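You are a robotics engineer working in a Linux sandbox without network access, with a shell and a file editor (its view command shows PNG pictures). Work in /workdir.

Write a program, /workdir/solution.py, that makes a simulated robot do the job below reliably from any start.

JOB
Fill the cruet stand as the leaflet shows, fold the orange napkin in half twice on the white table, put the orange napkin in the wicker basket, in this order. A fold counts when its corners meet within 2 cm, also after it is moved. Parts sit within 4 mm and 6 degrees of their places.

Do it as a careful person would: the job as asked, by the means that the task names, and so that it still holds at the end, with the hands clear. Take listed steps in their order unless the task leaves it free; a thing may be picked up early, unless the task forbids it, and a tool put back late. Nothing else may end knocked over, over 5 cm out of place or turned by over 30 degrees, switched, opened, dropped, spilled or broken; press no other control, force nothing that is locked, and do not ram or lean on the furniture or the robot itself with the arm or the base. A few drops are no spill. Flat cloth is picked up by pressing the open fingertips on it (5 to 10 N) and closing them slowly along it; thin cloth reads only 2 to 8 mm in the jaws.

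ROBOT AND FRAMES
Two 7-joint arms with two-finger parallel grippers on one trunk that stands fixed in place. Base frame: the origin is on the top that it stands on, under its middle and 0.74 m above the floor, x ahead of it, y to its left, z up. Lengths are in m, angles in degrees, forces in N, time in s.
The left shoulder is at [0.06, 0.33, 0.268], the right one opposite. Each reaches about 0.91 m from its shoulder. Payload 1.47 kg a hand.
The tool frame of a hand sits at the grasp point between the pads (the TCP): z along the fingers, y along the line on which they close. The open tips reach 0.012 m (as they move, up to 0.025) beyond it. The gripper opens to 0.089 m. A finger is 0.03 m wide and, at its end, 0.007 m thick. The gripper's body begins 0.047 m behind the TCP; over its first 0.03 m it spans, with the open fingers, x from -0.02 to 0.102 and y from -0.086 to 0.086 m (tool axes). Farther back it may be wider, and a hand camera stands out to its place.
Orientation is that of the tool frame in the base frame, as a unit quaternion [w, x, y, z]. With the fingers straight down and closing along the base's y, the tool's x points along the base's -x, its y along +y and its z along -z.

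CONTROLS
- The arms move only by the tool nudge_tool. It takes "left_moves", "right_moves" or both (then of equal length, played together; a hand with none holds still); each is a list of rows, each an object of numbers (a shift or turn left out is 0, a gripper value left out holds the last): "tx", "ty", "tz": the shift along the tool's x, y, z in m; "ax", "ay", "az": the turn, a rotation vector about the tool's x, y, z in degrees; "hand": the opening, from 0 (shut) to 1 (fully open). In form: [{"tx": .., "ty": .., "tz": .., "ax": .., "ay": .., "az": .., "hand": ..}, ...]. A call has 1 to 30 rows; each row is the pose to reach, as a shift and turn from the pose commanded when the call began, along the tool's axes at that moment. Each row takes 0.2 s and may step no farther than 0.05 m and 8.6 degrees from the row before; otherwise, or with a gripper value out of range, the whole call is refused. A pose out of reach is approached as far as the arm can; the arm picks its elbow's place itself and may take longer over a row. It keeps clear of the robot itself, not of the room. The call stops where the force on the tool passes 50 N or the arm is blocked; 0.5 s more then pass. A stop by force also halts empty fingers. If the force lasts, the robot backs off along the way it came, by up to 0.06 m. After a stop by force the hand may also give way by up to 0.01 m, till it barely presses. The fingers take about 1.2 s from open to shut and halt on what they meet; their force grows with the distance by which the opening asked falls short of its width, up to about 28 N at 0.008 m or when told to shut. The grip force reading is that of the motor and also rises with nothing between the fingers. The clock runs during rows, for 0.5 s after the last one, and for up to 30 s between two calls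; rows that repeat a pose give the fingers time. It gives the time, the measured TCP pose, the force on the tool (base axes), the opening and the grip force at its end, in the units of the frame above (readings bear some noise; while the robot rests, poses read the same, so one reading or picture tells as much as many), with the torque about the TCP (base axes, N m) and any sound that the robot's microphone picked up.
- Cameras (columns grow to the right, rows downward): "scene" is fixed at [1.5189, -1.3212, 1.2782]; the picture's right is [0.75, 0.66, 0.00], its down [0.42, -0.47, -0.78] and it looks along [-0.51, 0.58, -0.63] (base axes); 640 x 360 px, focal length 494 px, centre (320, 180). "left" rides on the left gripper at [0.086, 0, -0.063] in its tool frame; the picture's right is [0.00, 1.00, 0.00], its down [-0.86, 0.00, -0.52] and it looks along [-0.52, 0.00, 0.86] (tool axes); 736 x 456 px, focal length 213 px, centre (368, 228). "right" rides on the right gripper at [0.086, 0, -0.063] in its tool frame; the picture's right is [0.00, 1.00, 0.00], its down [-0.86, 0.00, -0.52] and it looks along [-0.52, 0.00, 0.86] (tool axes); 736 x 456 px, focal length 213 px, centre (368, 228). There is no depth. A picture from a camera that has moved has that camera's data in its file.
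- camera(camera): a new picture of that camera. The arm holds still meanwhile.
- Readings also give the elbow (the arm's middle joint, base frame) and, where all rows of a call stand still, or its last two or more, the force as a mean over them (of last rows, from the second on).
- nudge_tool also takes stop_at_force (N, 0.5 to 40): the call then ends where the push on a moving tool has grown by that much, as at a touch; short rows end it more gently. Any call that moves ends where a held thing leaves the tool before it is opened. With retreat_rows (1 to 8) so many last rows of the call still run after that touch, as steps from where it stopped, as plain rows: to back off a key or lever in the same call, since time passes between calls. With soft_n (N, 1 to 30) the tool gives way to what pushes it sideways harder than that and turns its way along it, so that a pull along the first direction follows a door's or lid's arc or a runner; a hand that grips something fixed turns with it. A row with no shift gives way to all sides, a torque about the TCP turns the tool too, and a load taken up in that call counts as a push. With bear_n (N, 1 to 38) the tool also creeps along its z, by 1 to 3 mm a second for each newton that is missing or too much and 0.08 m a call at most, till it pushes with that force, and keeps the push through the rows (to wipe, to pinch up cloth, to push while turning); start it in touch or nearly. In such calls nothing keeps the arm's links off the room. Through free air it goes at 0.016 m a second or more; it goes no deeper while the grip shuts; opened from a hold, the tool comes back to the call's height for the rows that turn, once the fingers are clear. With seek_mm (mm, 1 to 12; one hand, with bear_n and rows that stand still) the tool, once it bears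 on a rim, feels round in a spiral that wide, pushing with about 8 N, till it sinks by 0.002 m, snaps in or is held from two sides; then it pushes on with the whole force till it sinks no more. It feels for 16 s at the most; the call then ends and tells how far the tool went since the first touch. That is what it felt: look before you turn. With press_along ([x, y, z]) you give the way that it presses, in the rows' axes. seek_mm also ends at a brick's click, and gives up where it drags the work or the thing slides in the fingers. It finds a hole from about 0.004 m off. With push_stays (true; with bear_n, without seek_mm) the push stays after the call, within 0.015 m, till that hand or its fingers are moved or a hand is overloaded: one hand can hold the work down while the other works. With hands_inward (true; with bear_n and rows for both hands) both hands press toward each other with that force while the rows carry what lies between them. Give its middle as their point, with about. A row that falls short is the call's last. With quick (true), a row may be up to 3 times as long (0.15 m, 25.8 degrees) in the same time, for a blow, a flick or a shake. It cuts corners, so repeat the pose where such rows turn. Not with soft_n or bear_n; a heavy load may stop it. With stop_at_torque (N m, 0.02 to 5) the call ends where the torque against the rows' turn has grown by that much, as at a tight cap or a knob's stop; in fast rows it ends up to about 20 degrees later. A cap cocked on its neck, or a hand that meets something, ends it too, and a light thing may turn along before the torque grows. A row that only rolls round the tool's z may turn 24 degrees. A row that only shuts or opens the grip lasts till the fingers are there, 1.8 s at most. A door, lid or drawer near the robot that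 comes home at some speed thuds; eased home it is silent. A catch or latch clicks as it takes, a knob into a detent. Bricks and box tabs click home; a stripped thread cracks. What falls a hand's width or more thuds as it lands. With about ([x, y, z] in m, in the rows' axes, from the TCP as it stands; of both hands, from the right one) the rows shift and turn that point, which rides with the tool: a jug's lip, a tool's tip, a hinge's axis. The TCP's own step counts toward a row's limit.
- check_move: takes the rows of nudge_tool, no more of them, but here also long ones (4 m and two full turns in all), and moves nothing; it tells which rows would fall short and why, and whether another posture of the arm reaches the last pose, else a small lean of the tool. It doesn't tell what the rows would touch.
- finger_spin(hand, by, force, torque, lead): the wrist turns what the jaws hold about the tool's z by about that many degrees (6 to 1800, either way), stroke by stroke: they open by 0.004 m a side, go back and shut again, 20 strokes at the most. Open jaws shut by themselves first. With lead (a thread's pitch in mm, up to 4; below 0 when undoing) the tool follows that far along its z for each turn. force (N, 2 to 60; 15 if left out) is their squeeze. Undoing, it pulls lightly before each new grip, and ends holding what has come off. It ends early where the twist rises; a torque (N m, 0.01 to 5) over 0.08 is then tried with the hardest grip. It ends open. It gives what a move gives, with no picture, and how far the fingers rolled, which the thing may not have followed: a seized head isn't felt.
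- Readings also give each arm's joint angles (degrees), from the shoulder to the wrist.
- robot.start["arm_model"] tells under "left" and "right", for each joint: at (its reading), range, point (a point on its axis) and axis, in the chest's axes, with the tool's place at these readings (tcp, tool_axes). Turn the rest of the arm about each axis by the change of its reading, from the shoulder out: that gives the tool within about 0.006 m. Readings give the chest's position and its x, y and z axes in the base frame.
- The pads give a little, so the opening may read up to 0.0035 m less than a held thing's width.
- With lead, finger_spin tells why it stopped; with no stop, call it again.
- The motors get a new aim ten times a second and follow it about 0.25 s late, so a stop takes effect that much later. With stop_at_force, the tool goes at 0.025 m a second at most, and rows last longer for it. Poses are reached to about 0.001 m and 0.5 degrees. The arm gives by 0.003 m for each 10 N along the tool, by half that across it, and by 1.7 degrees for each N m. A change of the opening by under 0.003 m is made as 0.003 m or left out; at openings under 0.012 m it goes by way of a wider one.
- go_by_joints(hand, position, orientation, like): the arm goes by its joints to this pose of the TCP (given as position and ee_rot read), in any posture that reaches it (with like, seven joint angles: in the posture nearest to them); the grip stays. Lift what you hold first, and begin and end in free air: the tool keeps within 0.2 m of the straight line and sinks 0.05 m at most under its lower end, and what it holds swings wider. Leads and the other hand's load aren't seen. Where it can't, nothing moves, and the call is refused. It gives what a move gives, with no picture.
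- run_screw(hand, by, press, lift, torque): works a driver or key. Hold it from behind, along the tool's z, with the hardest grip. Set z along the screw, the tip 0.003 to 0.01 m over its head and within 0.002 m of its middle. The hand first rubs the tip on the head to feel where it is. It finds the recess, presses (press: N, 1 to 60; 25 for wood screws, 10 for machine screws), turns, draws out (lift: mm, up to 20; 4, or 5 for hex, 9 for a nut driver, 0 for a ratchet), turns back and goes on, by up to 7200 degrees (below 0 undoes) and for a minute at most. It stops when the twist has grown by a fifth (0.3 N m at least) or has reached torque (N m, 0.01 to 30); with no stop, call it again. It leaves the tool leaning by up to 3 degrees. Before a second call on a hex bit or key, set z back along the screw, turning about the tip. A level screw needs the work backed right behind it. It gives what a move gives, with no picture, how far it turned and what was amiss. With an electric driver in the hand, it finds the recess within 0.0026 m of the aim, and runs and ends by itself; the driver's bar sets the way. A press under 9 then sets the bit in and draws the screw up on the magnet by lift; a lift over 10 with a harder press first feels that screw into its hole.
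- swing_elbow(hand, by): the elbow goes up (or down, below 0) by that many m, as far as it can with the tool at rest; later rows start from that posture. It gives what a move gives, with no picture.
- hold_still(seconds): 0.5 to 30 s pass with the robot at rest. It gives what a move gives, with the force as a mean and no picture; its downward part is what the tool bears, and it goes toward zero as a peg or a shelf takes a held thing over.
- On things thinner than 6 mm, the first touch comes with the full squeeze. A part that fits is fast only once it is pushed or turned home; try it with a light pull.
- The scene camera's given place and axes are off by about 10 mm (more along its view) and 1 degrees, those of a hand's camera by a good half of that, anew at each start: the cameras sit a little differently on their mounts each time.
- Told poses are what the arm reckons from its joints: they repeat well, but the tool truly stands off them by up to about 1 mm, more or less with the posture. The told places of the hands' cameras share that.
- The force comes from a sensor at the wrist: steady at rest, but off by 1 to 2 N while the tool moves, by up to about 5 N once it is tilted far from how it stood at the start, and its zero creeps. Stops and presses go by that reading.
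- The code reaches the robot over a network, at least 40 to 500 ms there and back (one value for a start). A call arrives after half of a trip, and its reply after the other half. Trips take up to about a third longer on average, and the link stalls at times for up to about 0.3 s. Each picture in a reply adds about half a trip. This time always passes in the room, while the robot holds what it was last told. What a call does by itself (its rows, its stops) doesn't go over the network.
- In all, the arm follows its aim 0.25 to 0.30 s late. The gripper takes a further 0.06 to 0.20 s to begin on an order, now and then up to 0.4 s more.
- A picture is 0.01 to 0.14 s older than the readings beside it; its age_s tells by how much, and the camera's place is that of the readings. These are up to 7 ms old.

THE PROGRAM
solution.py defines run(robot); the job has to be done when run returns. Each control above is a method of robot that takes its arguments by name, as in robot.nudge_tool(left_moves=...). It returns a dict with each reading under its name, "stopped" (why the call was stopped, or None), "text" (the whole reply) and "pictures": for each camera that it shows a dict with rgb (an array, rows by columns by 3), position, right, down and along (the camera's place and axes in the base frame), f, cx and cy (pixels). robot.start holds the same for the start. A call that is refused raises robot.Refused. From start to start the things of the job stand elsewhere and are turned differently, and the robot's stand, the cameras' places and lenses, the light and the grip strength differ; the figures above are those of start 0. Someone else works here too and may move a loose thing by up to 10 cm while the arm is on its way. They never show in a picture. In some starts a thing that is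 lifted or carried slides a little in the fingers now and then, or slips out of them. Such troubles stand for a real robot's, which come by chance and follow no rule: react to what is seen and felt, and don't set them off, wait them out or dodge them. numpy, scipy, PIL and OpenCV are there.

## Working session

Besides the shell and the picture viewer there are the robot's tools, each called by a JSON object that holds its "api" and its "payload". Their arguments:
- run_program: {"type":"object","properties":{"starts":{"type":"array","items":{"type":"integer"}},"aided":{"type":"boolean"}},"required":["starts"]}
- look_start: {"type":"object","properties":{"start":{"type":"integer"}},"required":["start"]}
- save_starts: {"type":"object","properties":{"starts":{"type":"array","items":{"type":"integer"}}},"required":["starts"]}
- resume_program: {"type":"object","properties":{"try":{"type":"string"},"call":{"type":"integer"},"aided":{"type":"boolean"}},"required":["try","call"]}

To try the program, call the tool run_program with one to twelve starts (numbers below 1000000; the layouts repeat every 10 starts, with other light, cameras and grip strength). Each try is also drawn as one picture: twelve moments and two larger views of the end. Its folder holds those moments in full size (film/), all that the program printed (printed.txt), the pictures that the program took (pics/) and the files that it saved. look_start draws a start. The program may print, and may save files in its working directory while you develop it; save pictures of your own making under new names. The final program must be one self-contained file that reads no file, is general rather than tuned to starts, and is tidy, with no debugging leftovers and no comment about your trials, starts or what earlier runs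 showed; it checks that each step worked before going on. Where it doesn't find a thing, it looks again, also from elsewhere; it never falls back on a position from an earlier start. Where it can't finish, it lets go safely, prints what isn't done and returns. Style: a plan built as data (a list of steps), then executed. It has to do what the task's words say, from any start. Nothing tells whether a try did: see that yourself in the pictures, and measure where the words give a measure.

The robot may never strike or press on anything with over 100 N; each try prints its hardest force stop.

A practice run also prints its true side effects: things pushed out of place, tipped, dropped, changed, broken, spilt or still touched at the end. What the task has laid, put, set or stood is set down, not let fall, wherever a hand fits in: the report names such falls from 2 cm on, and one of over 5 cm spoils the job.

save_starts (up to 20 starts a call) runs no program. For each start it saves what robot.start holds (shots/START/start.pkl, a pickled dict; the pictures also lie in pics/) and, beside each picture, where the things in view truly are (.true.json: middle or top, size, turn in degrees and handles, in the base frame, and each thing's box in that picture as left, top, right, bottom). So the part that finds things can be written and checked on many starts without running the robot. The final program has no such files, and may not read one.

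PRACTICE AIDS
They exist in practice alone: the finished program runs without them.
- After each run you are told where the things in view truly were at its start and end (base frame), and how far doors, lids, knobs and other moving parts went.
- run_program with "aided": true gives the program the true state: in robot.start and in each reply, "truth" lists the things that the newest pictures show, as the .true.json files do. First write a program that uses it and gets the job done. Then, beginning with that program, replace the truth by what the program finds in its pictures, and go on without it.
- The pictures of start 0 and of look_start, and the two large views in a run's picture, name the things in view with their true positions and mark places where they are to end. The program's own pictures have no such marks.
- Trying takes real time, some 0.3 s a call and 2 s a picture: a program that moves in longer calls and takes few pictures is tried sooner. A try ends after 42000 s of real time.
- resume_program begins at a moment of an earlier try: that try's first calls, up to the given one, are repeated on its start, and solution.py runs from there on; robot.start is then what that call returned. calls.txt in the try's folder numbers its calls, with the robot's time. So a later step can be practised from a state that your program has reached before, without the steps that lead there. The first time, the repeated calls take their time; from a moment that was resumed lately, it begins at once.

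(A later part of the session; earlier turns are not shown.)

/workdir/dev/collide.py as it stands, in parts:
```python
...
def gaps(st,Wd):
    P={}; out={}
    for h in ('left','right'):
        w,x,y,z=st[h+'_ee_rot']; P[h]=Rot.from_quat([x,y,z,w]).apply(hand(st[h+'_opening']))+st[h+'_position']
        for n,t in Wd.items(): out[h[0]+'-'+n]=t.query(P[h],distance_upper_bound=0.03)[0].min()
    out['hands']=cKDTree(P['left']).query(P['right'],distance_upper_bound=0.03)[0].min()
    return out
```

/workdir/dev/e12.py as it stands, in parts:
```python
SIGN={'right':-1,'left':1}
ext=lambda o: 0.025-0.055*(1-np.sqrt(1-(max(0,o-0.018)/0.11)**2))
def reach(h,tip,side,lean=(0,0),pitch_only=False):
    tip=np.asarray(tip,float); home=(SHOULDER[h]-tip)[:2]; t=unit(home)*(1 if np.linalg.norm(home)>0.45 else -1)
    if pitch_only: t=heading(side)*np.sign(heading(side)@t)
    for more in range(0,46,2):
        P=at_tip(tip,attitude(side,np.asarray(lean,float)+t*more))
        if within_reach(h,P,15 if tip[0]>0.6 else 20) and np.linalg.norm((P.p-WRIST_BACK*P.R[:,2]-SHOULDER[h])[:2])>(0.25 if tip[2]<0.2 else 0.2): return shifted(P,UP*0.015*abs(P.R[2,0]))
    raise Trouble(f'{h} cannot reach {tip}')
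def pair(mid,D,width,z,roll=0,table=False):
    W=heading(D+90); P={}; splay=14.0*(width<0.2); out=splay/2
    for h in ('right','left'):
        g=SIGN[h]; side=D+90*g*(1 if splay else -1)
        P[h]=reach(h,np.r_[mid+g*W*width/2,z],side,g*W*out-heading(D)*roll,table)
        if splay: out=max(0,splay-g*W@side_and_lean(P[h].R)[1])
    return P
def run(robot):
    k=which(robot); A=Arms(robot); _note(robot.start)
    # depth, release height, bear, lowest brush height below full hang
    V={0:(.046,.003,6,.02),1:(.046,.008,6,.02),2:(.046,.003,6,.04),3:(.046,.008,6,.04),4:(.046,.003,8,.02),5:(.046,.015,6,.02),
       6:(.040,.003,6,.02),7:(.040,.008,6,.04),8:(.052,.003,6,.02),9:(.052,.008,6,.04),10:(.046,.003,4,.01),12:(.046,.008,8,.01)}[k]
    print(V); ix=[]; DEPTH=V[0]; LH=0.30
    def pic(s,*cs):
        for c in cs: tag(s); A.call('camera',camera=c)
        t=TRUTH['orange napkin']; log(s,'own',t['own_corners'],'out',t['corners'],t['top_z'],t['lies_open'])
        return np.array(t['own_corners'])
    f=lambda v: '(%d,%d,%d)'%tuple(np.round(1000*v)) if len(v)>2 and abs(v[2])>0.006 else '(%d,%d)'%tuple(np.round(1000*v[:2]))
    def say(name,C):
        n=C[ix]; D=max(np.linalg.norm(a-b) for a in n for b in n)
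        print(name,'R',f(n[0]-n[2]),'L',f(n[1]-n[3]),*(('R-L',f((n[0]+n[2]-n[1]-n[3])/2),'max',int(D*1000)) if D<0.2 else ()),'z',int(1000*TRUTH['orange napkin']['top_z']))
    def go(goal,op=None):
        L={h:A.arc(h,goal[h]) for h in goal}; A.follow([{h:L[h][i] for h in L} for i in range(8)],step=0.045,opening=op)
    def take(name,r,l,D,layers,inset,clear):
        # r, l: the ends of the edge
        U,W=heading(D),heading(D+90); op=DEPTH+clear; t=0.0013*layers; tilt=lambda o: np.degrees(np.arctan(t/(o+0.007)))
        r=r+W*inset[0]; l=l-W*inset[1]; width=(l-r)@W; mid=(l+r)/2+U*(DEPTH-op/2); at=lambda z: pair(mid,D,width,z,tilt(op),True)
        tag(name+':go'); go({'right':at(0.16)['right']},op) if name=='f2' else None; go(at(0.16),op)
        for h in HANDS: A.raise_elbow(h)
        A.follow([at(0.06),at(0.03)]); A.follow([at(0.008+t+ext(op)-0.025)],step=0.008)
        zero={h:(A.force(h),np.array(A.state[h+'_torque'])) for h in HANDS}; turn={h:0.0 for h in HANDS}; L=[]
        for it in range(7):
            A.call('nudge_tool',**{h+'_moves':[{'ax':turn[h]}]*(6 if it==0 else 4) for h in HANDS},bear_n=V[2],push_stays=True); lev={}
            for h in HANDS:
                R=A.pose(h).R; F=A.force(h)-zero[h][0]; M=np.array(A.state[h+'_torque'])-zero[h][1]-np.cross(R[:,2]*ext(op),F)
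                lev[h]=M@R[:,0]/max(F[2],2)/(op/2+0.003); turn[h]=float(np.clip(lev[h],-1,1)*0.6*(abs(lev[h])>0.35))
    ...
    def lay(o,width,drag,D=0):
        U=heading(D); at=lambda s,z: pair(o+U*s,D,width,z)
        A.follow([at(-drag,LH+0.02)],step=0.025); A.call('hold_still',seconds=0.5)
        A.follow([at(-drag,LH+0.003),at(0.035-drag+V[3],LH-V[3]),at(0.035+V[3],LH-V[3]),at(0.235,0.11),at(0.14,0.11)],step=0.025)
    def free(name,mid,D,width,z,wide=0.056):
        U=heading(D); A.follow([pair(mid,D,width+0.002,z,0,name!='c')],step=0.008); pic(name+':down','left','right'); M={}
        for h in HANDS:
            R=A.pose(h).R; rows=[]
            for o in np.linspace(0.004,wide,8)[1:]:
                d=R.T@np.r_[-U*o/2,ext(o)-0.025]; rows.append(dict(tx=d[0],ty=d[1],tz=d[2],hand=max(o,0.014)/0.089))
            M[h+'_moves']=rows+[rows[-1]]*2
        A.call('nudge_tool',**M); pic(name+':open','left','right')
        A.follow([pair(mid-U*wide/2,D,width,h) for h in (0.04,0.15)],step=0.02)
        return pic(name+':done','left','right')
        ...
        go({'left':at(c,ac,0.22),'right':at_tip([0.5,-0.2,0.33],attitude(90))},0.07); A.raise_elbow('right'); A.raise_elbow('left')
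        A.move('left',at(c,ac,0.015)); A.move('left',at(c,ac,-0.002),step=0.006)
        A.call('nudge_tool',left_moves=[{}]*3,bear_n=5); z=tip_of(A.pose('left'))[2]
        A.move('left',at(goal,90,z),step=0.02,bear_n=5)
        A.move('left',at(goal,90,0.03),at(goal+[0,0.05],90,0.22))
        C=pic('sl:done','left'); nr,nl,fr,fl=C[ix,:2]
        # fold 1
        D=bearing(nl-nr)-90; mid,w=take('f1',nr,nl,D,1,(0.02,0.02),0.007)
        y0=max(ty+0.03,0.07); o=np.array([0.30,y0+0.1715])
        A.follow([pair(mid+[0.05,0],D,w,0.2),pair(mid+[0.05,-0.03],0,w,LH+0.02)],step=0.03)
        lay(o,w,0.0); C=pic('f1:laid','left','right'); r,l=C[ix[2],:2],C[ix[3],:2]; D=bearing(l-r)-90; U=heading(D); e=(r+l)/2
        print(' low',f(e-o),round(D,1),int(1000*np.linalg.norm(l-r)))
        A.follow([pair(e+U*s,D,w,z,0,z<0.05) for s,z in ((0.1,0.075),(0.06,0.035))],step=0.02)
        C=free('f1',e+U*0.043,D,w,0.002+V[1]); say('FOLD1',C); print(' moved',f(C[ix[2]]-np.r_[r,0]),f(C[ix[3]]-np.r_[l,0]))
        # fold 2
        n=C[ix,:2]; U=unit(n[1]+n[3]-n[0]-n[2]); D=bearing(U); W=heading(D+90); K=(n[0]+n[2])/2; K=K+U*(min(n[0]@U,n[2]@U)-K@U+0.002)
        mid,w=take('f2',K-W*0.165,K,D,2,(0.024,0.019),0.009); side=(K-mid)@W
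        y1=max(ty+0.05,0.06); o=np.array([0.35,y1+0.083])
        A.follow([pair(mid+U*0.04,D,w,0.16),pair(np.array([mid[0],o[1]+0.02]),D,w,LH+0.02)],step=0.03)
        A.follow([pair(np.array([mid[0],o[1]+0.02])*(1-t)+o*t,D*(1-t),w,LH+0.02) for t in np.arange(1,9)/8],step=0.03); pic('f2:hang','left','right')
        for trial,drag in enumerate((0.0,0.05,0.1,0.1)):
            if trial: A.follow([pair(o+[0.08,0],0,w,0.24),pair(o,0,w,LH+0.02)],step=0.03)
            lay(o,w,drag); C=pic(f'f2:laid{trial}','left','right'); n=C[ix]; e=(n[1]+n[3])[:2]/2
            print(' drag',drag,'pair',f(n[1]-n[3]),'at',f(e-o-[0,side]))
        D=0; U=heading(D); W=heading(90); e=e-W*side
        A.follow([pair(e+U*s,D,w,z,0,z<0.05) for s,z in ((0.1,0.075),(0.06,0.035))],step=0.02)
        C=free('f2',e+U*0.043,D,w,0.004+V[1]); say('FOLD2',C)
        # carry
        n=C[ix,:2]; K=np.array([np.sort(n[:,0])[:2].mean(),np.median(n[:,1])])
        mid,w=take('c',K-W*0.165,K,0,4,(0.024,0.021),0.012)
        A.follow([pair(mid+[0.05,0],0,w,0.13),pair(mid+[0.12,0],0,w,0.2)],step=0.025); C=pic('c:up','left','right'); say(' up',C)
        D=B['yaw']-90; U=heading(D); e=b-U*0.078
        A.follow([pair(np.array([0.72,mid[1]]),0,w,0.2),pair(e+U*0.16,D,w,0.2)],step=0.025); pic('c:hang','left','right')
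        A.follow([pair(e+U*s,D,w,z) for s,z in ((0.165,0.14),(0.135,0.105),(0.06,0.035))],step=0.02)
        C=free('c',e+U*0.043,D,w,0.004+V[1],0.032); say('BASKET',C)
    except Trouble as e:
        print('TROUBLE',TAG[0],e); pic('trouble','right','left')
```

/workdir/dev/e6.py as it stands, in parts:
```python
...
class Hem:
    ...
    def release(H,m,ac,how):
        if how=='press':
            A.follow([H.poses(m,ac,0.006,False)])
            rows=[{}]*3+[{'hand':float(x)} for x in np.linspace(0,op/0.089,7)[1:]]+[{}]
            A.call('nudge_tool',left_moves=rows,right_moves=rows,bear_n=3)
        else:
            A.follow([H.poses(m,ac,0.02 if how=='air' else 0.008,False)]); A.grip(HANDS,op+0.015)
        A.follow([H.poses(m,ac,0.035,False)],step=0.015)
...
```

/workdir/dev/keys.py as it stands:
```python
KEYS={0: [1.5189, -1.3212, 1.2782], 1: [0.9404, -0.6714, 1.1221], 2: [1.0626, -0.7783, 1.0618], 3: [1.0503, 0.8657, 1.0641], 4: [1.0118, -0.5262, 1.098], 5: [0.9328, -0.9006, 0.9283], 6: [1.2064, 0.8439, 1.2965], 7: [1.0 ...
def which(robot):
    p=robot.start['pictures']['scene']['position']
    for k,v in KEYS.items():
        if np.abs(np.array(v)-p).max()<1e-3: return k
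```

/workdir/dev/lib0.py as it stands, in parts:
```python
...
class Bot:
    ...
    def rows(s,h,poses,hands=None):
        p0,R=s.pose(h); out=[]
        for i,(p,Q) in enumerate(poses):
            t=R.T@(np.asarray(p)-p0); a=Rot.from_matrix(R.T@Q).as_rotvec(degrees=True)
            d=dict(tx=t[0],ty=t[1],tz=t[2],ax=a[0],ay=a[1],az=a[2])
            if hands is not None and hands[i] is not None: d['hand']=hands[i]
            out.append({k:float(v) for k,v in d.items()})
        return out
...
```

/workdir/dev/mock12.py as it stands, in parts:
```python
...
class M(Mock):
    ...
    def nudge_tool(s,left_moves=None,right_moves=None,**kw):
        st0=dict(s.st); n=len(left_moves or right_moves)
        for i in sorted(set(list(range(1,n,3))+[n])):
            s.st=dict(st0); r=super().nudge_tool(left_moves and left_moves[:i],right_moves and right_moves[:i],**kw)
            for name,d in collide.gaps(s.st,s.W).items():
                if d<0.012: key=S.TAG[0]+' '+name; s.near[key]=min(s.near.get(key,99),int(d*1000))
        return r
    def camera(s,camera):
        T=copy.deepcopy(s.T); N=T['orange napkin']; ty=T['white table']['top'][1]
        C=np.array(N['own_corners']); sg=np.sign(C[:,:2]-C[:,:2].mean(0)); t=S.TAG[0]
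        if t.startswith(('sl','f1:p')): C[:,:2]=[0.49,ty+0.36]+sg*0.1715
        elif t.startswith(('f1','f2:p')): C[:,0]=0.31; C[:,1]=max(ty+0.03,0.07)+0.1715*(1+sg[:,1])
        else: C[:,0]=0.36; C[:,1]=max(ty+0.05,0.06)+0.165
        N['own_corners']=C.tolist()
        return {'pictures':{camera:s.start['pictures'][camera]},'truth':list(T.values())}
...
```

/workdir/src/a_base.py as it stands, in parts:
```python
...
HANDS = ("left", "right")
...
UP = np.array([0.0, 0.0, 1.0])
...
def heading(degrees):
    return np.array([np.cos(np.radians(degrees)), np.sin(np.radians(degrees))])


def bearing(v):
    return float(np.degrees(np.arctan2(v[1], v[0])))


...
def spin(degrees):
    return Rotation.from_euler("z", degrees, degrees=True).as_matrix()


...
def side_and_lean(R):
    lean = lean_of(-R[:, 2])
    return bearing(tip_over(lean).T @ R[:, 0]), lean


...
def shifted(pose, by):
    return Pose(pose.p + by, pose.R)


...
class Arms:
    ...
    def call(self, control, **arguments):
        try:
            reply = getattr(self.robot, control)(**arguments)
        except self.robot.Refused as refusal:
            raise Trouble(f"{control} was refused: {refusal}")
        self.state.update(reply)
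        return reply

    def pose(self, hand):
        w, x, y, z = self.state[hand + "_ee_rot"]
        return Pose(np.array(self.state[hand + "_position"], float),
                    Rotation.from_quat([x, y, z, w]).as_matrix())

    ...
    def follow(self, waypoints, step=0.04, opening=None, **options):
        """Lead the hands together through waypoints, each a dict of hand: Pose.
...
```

View /workdir/view/a.png

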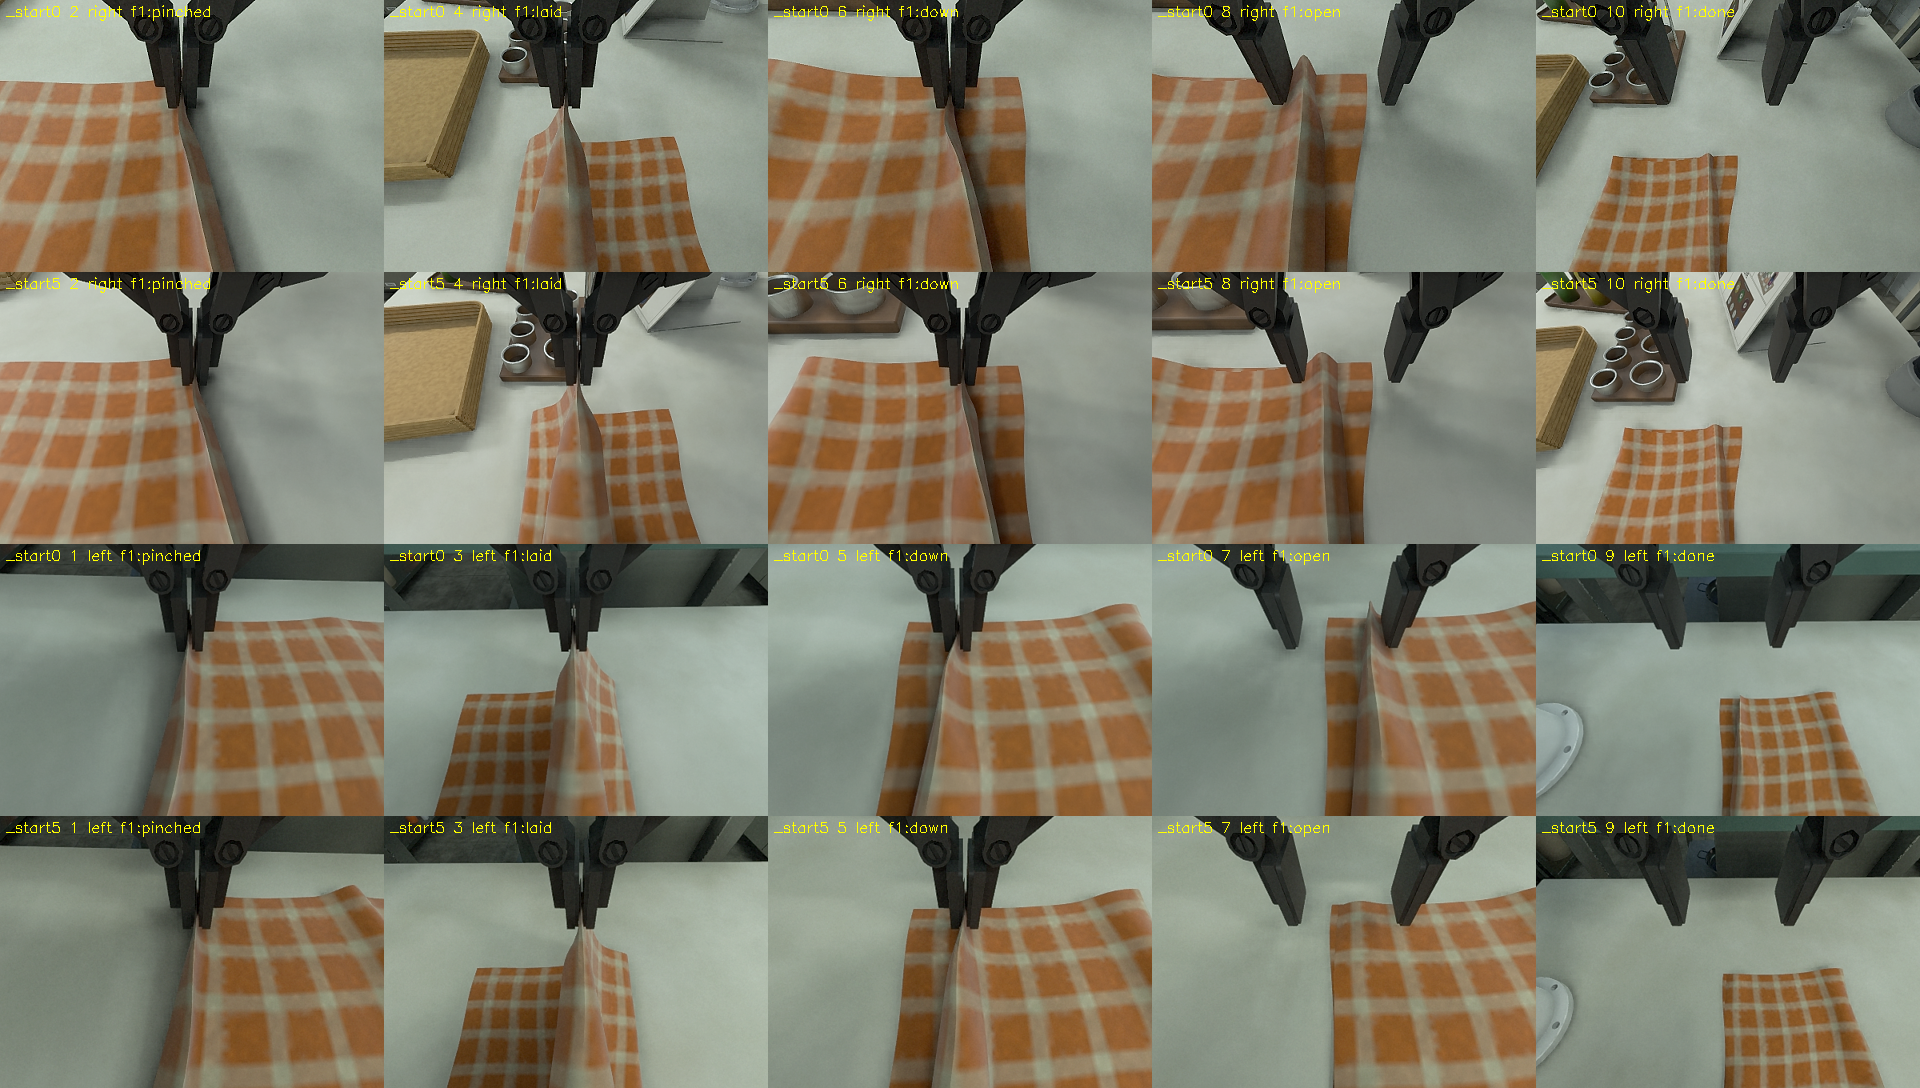

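```bash
cd /workdir && grep -A8 'f2:pinched own' runs/014_start3/log.txt | cut -c1-330
python - <<'E'
s=open('dev/e12.py').read()
a=s.index('def pair('); b=s.index('def run(')
s=s[:a]+'''STYLE=[None]
def pair(mid,D,width,z,roll=0,table=False):
    W=heading(D+90); P={}; sides,out,splay={'f1':((90,-90),0,0),'f2':((-90,-90),6,24),'c':((-90,90),7,14)}[STYLE[0]]
    for h,side in zip(('right','left'),sides):
        g=SIGN[h]
        P[h]=reach(h,np.r_[mid+g*W*width/2,z],D+side,g*W*out-heading(D)*roll,table)
        if splay: out=max(0,splay-g*W@side_and_lean(P[h].R)[1])
    return P
'''+s[b:]
a=s.index('    # depth, release'); b=s.index('    print(V)')
s=s[:a]+'''    # depth, release height, bear, lowest brush height below full hang, release lean
    V={0:(.046,.003,6,.02,30),1:(.046,.008,6,.02,30),2:(.046,.003,6,.04,40),3:(.046,.008,6,.04,20),4:(.046,.003,8,.02,20),5:(.046,.008,6,.02,40),
       6:(.042,.003,6,.02,30),7:(.042,.008,6,.04,20),8:(.050,.003,6,.02,30),9:(.050,.008,6,.04,40),10:(.046,.003,4,.01,12),12:(.046,.015,8,.01,30)}[k]
'''+s[b:]
s=s.replace("        # r, l: the ends of the edge\n","        STYLE[0]=name\n")
a=s.index('    def free('); b=s.index('    try:')
s=s[:a]+'''    def free(name,mid,D,width,z,wide,lean):
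        U=heading(D); z+=0.009*np.sin(np.radians(lean))
        A.follow([pair(mid+U*s,D,width+0.002,z+h,-lean*t,name!='c' and h<0.05) for s,h,t in ((0.057,0.07,0.3),(0.017,0.03,0.8))][name=='c':],step=0.02)
        A.follow([pair(mid,D,width+0.002,z,-lean,name!='c')],step=0.008); pic(name+':down','right'); M={}
        for h in HANDS:
            R=A.pose(h).R; rows=[]; s=np.sign(R[:2,1]@U)
            for o in np.linspace(0.004,wide,8)[1:]: rows.append(dict(ty=-s*o/2,tz=0.025-ext(o),hand=max(o,0.014)/0.089))
            M[h+'_moves']=rows+[rows[-1]]*2
        A.call('nudge_tool',**M); pic(name+':open','right')
        A.follow([{h:shifted(A.pose(h),UP*0.04) for h in HANDS},pair(mid-U*wide/2,D,width,0.15)],step=0.02)
        return pic(name+':done','left','right')
'''+s[b:]
s=s.replace("""        A.follow([pair(e+U*s,D,w,z,0,z<0.05) for s,z in ((0.1,0.075),(0.06,0.035))],step=0.02)
        C=free('f1',e+U*0.043,D,w,0.002+V[1])""","""        e[1]=(e[1]+o[1])/2
        C=free('f1',e+U*0.043,D,w,0.002+V[1],0.056,V[4])""")
s=s.replace("""        A.follow([pair(e+U*s,D,w,z,0,z<0.05) for s,z in ((0.1,0.075),(0.06,0.035))],step=0.02)
        C=free('f2',e+U*0.043,D,w,0.004+V[1])""","""        C=free('f2',e+U*0.043,D,w,0.004+V[1],0.056,V[4])""")
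s=s.replace("((0.165,0.14),(0.135,0.105),(0.06,0.035))","((0.165,0.14),(0.135,0.105))").replace("0.004+V[1],0.032)","0.004+V[1],0.032,0)")
a=s.index("        A.follow([pair(mid+U*0.04,D,w,0.16)"); b=s.index("        for trial,drag")
s=s[:a]+'''        A.follow([pair(mid+(o-mid)*t,D*(1-t),w,0.1+(LH-0.08)*min(1,1.3*t)) for t in np.arange(0,9)/8],step=0.03); pic('f2:hang','left')
'''+s[b:]
s=s.replace("lay(o,w,drag); C=pic(f'f2:laid{trial}','left','right')","lay(o,w,drag); C=pic(f'f2:laid{trial}','left')")
open('dev/e12.py','w').write(s)
s=open('dev/mock12.py').read()
s=s.replace("            for name,d in","""            for h in ('left','right'):
                if abs(s.st[h+'_joint angles'][6])>165: s.near[S.TAG[0]+' J7'+h]=int(s.st[h+'_joint angles'][6])
            for name,d in""").replace("d<0.012","d<0.015")
open('dev/mock12.py','w').write(s)
E
cat src/a_base.py dev/keys.py dev/hooks.py dev/e12.py > solution.py; time python dev/mock12.py
```

```text
f2:pinched own [[0.31, 0.233, 0.0], [0.304, 0.516, 0.001], [0.317, 0.512, 0.002], [0.339, 0.229, 0.008]] out [[0.304, 0.516, 0.001], [0.31, 0.233, 0.0], [0.479, 0.231, 0.002], [0.468, 0.525, 0.017]] 0.038 0.45
56 94.3 nudge_  L5 [0.3388, 0.2324, 0.067] F[0.3, 0.3, 0.2] o0.0094 g24.3 J[169.6, 23.0, -140.9, 168.9, 25.5, 24.4, -174.7] R5 [0.4614, 0.233, 0.0668] F[0.1, 0.1, 0.0] o0.0082 g24.5 J[55.3, 59.4, -5.5, 52.7, 11.2, 70.7, 47.5]  
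57 96.3 nudge_  L11 [0.3404, 0.2732, 0.1959] F[0.4, 0.3, 0.1] o0.0094 g24.3 J[175.1, 44.9, -162.0, 159.9, 11.5, 56.4, -175.5] R11 [0.4582, 0.2779, 0.2121] F[0.6, -0.2, -0.1] o0.0074 g23.8 J[57.9, 47.8, -5.8, 53.2, 11.2, 68.0, 50.7]  
## trouble
58 pic v013 right trouble
## trouble
59 pic v014 left trouble
trouble own [[0.317, 0.275, 0.154], [0.3, 0.445, 0.001], [0.303, 0.44, 0.002], [0.342, 0.27, 0.172]] out [[0.3, 0.445, 0.001], [0.317, 0.275, 0.154], [0.48, 0.284, 0.171], [0.461, 0.475, 0.017]] 0.213 0.29
0 [] {'f2:go hands': 3, 'f2:pinched hands': 1, 'f2:hang hands': 4, 'f2:laid0 hands': 4, 'f2:laid1 hands': 3, 'f2:laid2 hands': 3, 'f2:laid3 hands': 3, 'f2:down hands': 4, 'f2:open hands': 3, 'c:go hands': 4, 'c:down r-stand': 9}
1 [] {'f2:go hands': 3, 'f2:pinched hands': 1, 'f2:hang hands': 4, 'f2:laid0 hands': 4, 'f2:laid1 hands': 2, 'f2:laid2 hands': 2, 'f2:laid3 hands': 3, 'f2:down hands': 4, 'f2:open hands': 3, 'c:go hands': 4, 'c:down r-stand': 5}
2 [] {'f2:go hands': 3, 'f2:pinched hands': 1, 'f2:hang hands': 4, 'f2:laid0 hands': 4, 'f2:laid1 hands': 3, 'f2:laid2 hands': 3, 'f2:laid3 hands': 2, 'f2:down hands': 2, 'f2:open hands': 2, 'c:go hands': 4, 'c:down r-stand': 3}
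3 [] {'c:done J7left': -167, 'f2:go hands': 2, 'f2:pinched hands': 0, 'f2:hang hands': 2, 'f2:laid0 hands': 2, 'f2:laid1 hands': 0, 'f2:laid2 hands': 0, 'f2:laid3 hands': 0, 'f2:down hands': 2, 'f2:open hands': 1, 'c:go hands': 3}
4 [] {'c:done J7left': -167, 'f2:go hands': 1, 'f2:pinched hands': 0, 'f2:hang hands': 1, 'f2:laid0 hands': 0, 'f2:laid1 hands': 0, 'f2:laid2 hands': 0, 'f2:laid3 hands': 3, 'f2:down hands': 4, 'f2:open hands': 3, 'c:go hands': 3, 'c:down r-stand': 2, 'c:open r-stand': 11}
5 [] {'f2:go hands': 3, 'f2:pinched hands': 1, 'f2:hang hands': 4, 'f2:laid0 hands': 4, 'f2:laid1 hands': 3, 'f2:laid2 hands': 3, 'f2:laid3 hands': 2, 'f2:down hands': 2, 'f2:open hands': 2, 'c:go hands': 4}
6 [] {'f2:go hands': 3, 'f2:pinched hands': 1, 'f2:hang hands': 4, 'f2:laid0 hands': 4, 'f2:laid1 hands': 3, 'f2:laid2 hands': 3, 'f2:laid3 hands': 4, 'f2:down hands': 4, 'f2:open hands': 4, 'c:go hands': 3, 'c:down r-stand': 3}
7 [] {'f2:go hands': 3, 'f2:pinched hands': 1, 'f2:hang hands': 4, 'f2:laid0 hands': 4, 'f2:laid1 hands': 3, 'f2:laid2 hands': 3, 'f2:laid3 hands': 3, 'f2:down hands': 4, 'f2:open hands': 3, 'c:go hands': 3, 'c:down r-stand': 4}
8 [] {'f2:go hands': 3, 'f2:pinched hands': 1, 'f2:hang hands': 4, 'f2:laid0 hands': 4, 'f2:laid1 hands': 3, 'f2:laid2 hands': 3, 'f2:laid3 hands': 3, 'f2:down hands': 4, 'f2:open hands': 3, 'c:go hands': 4}
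9 [] {'f2:go hands': 3, 'f2:pinched hands': 1, 'f2:hang hands': 4, 'f2:laid0 hands': 4, 'f2:laid1 hands': 3, 'f2:laid2 hands': 3, 'f2:laid3 hands': 2, 'f2:down hands': 2, 'f2:open hands': 2, 'c:go hands': 4}
real	0m18.260s
user	0m17.942s
sys	0m0.273s
```

```bash
cd /workdir && python - <<'E'
s=open('dev/e12.py').read()
s=s.replace("'f2':((-90,-90),6,24)","'f2':((-90,90),7,14)")
a=s.index("        y0=max(ty+0.03"); b=s.index("        print(' low'")
s=s[:a]+'''        K=np.array([0.29,min(max(0.19,ty+0.12),ty+0.285)]); D1=42+(K[1]-0.17)*100-90; o=K+heading(D1+90)*0.1715
        A.follow([pair(mid+[0.05,0],D,w,0.2)]+[pair((mid+[0.05,0])*(1-t)+o*t,D+(D1-D)*t,w,LH+0.02) for t in (0.25,0.5,0.75,1)],step=0.03)
        lay(o,w,0.0,D1); C=pic('f1:laid','left','right'); r,l=C[ix[2],:2],C[ix[3],:2]; D=bearing(l-r)-90; U=heading(D); W=heading(D+90); e=(r+l)/2
'''+s[b:]
s=s.replace("print(' low',f(e-o),round(D,1),","print(' low',f(np.array([(e-o)@U,(e-o)@W])),round(D-D1,1),")
s=s.replace("e[1]=(e[1]+o[1])/2","e=e+W*((o-e)@W)/2; FR[0]=spin(-D)")
s=s.replace("print(' moved',f(C[ix[2]]-np.r_[r,0]),f(C[ix[3]]-np.r_[l,0]))","print(' moved',f(FR[0]@(C[ix[2]]-np.r_[r,0])),f(FR[0]@(C[ix[3]]-np.r_[l,0]))); FR[0]=np.eye(3)")
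s=s.replace("n=C[ix]; D=max(","n=C[ix]@FR[0].T; D=max(").replace("STYLE=[None]","STYLE=[None]; FR=[np.eye(3)]")
s=s.replace("go({'right':at(0.16)['right']},op) if name=='f2' else None; go(at(0.16),op)","go({'right':at(0.16)['right'],'left':reach('left',np.r_[mid+U*0.15+W*0.1,0.2],D+90)},op) if name=='f2' else None; go(at(0.16),op)")
open('dev/e12.py','w').write(s)
s=open('dev/mock12.py').read()
s=s.replace("C[:,0]=0.31; C[:,1]=max(ty+0.03,0.07)+0.1715*(1+sg[:,1])","K=np.array([0.29,min(max(0.19,ty+0.12),ty+0.285)]); C[:,:2]=K+S.heading(42+(K[1]-0.17)*100)*0.1715*(1+sg[:,1:])")
open('dev/mock12.py','w').write(s)
E
cat src/a_base.py dev/keys.py dev/hooks.py dev/e12.py > solution.py; time python dev/mock12.py
```

```text
0 [] {'c:down r-stand': 9}
1 [] {'f2:go r-stand': 2, 'c:down r-stand': 5}
2 [] {'c:down r-stand': 3}
3 [] {'c:done J7left': -167}
4 [] {'c:done J7left': -167, 'c:down r-stand': 2, 'c:open r-stand': 11}
5 [] {}
6 [] {'c:down r-stand': 3}
7 [] {'c:down r-stand': 4}
8 [] {}
9 [] {}
real	0m19.550s
user	0m19.339s
sys	0m0.240s
```

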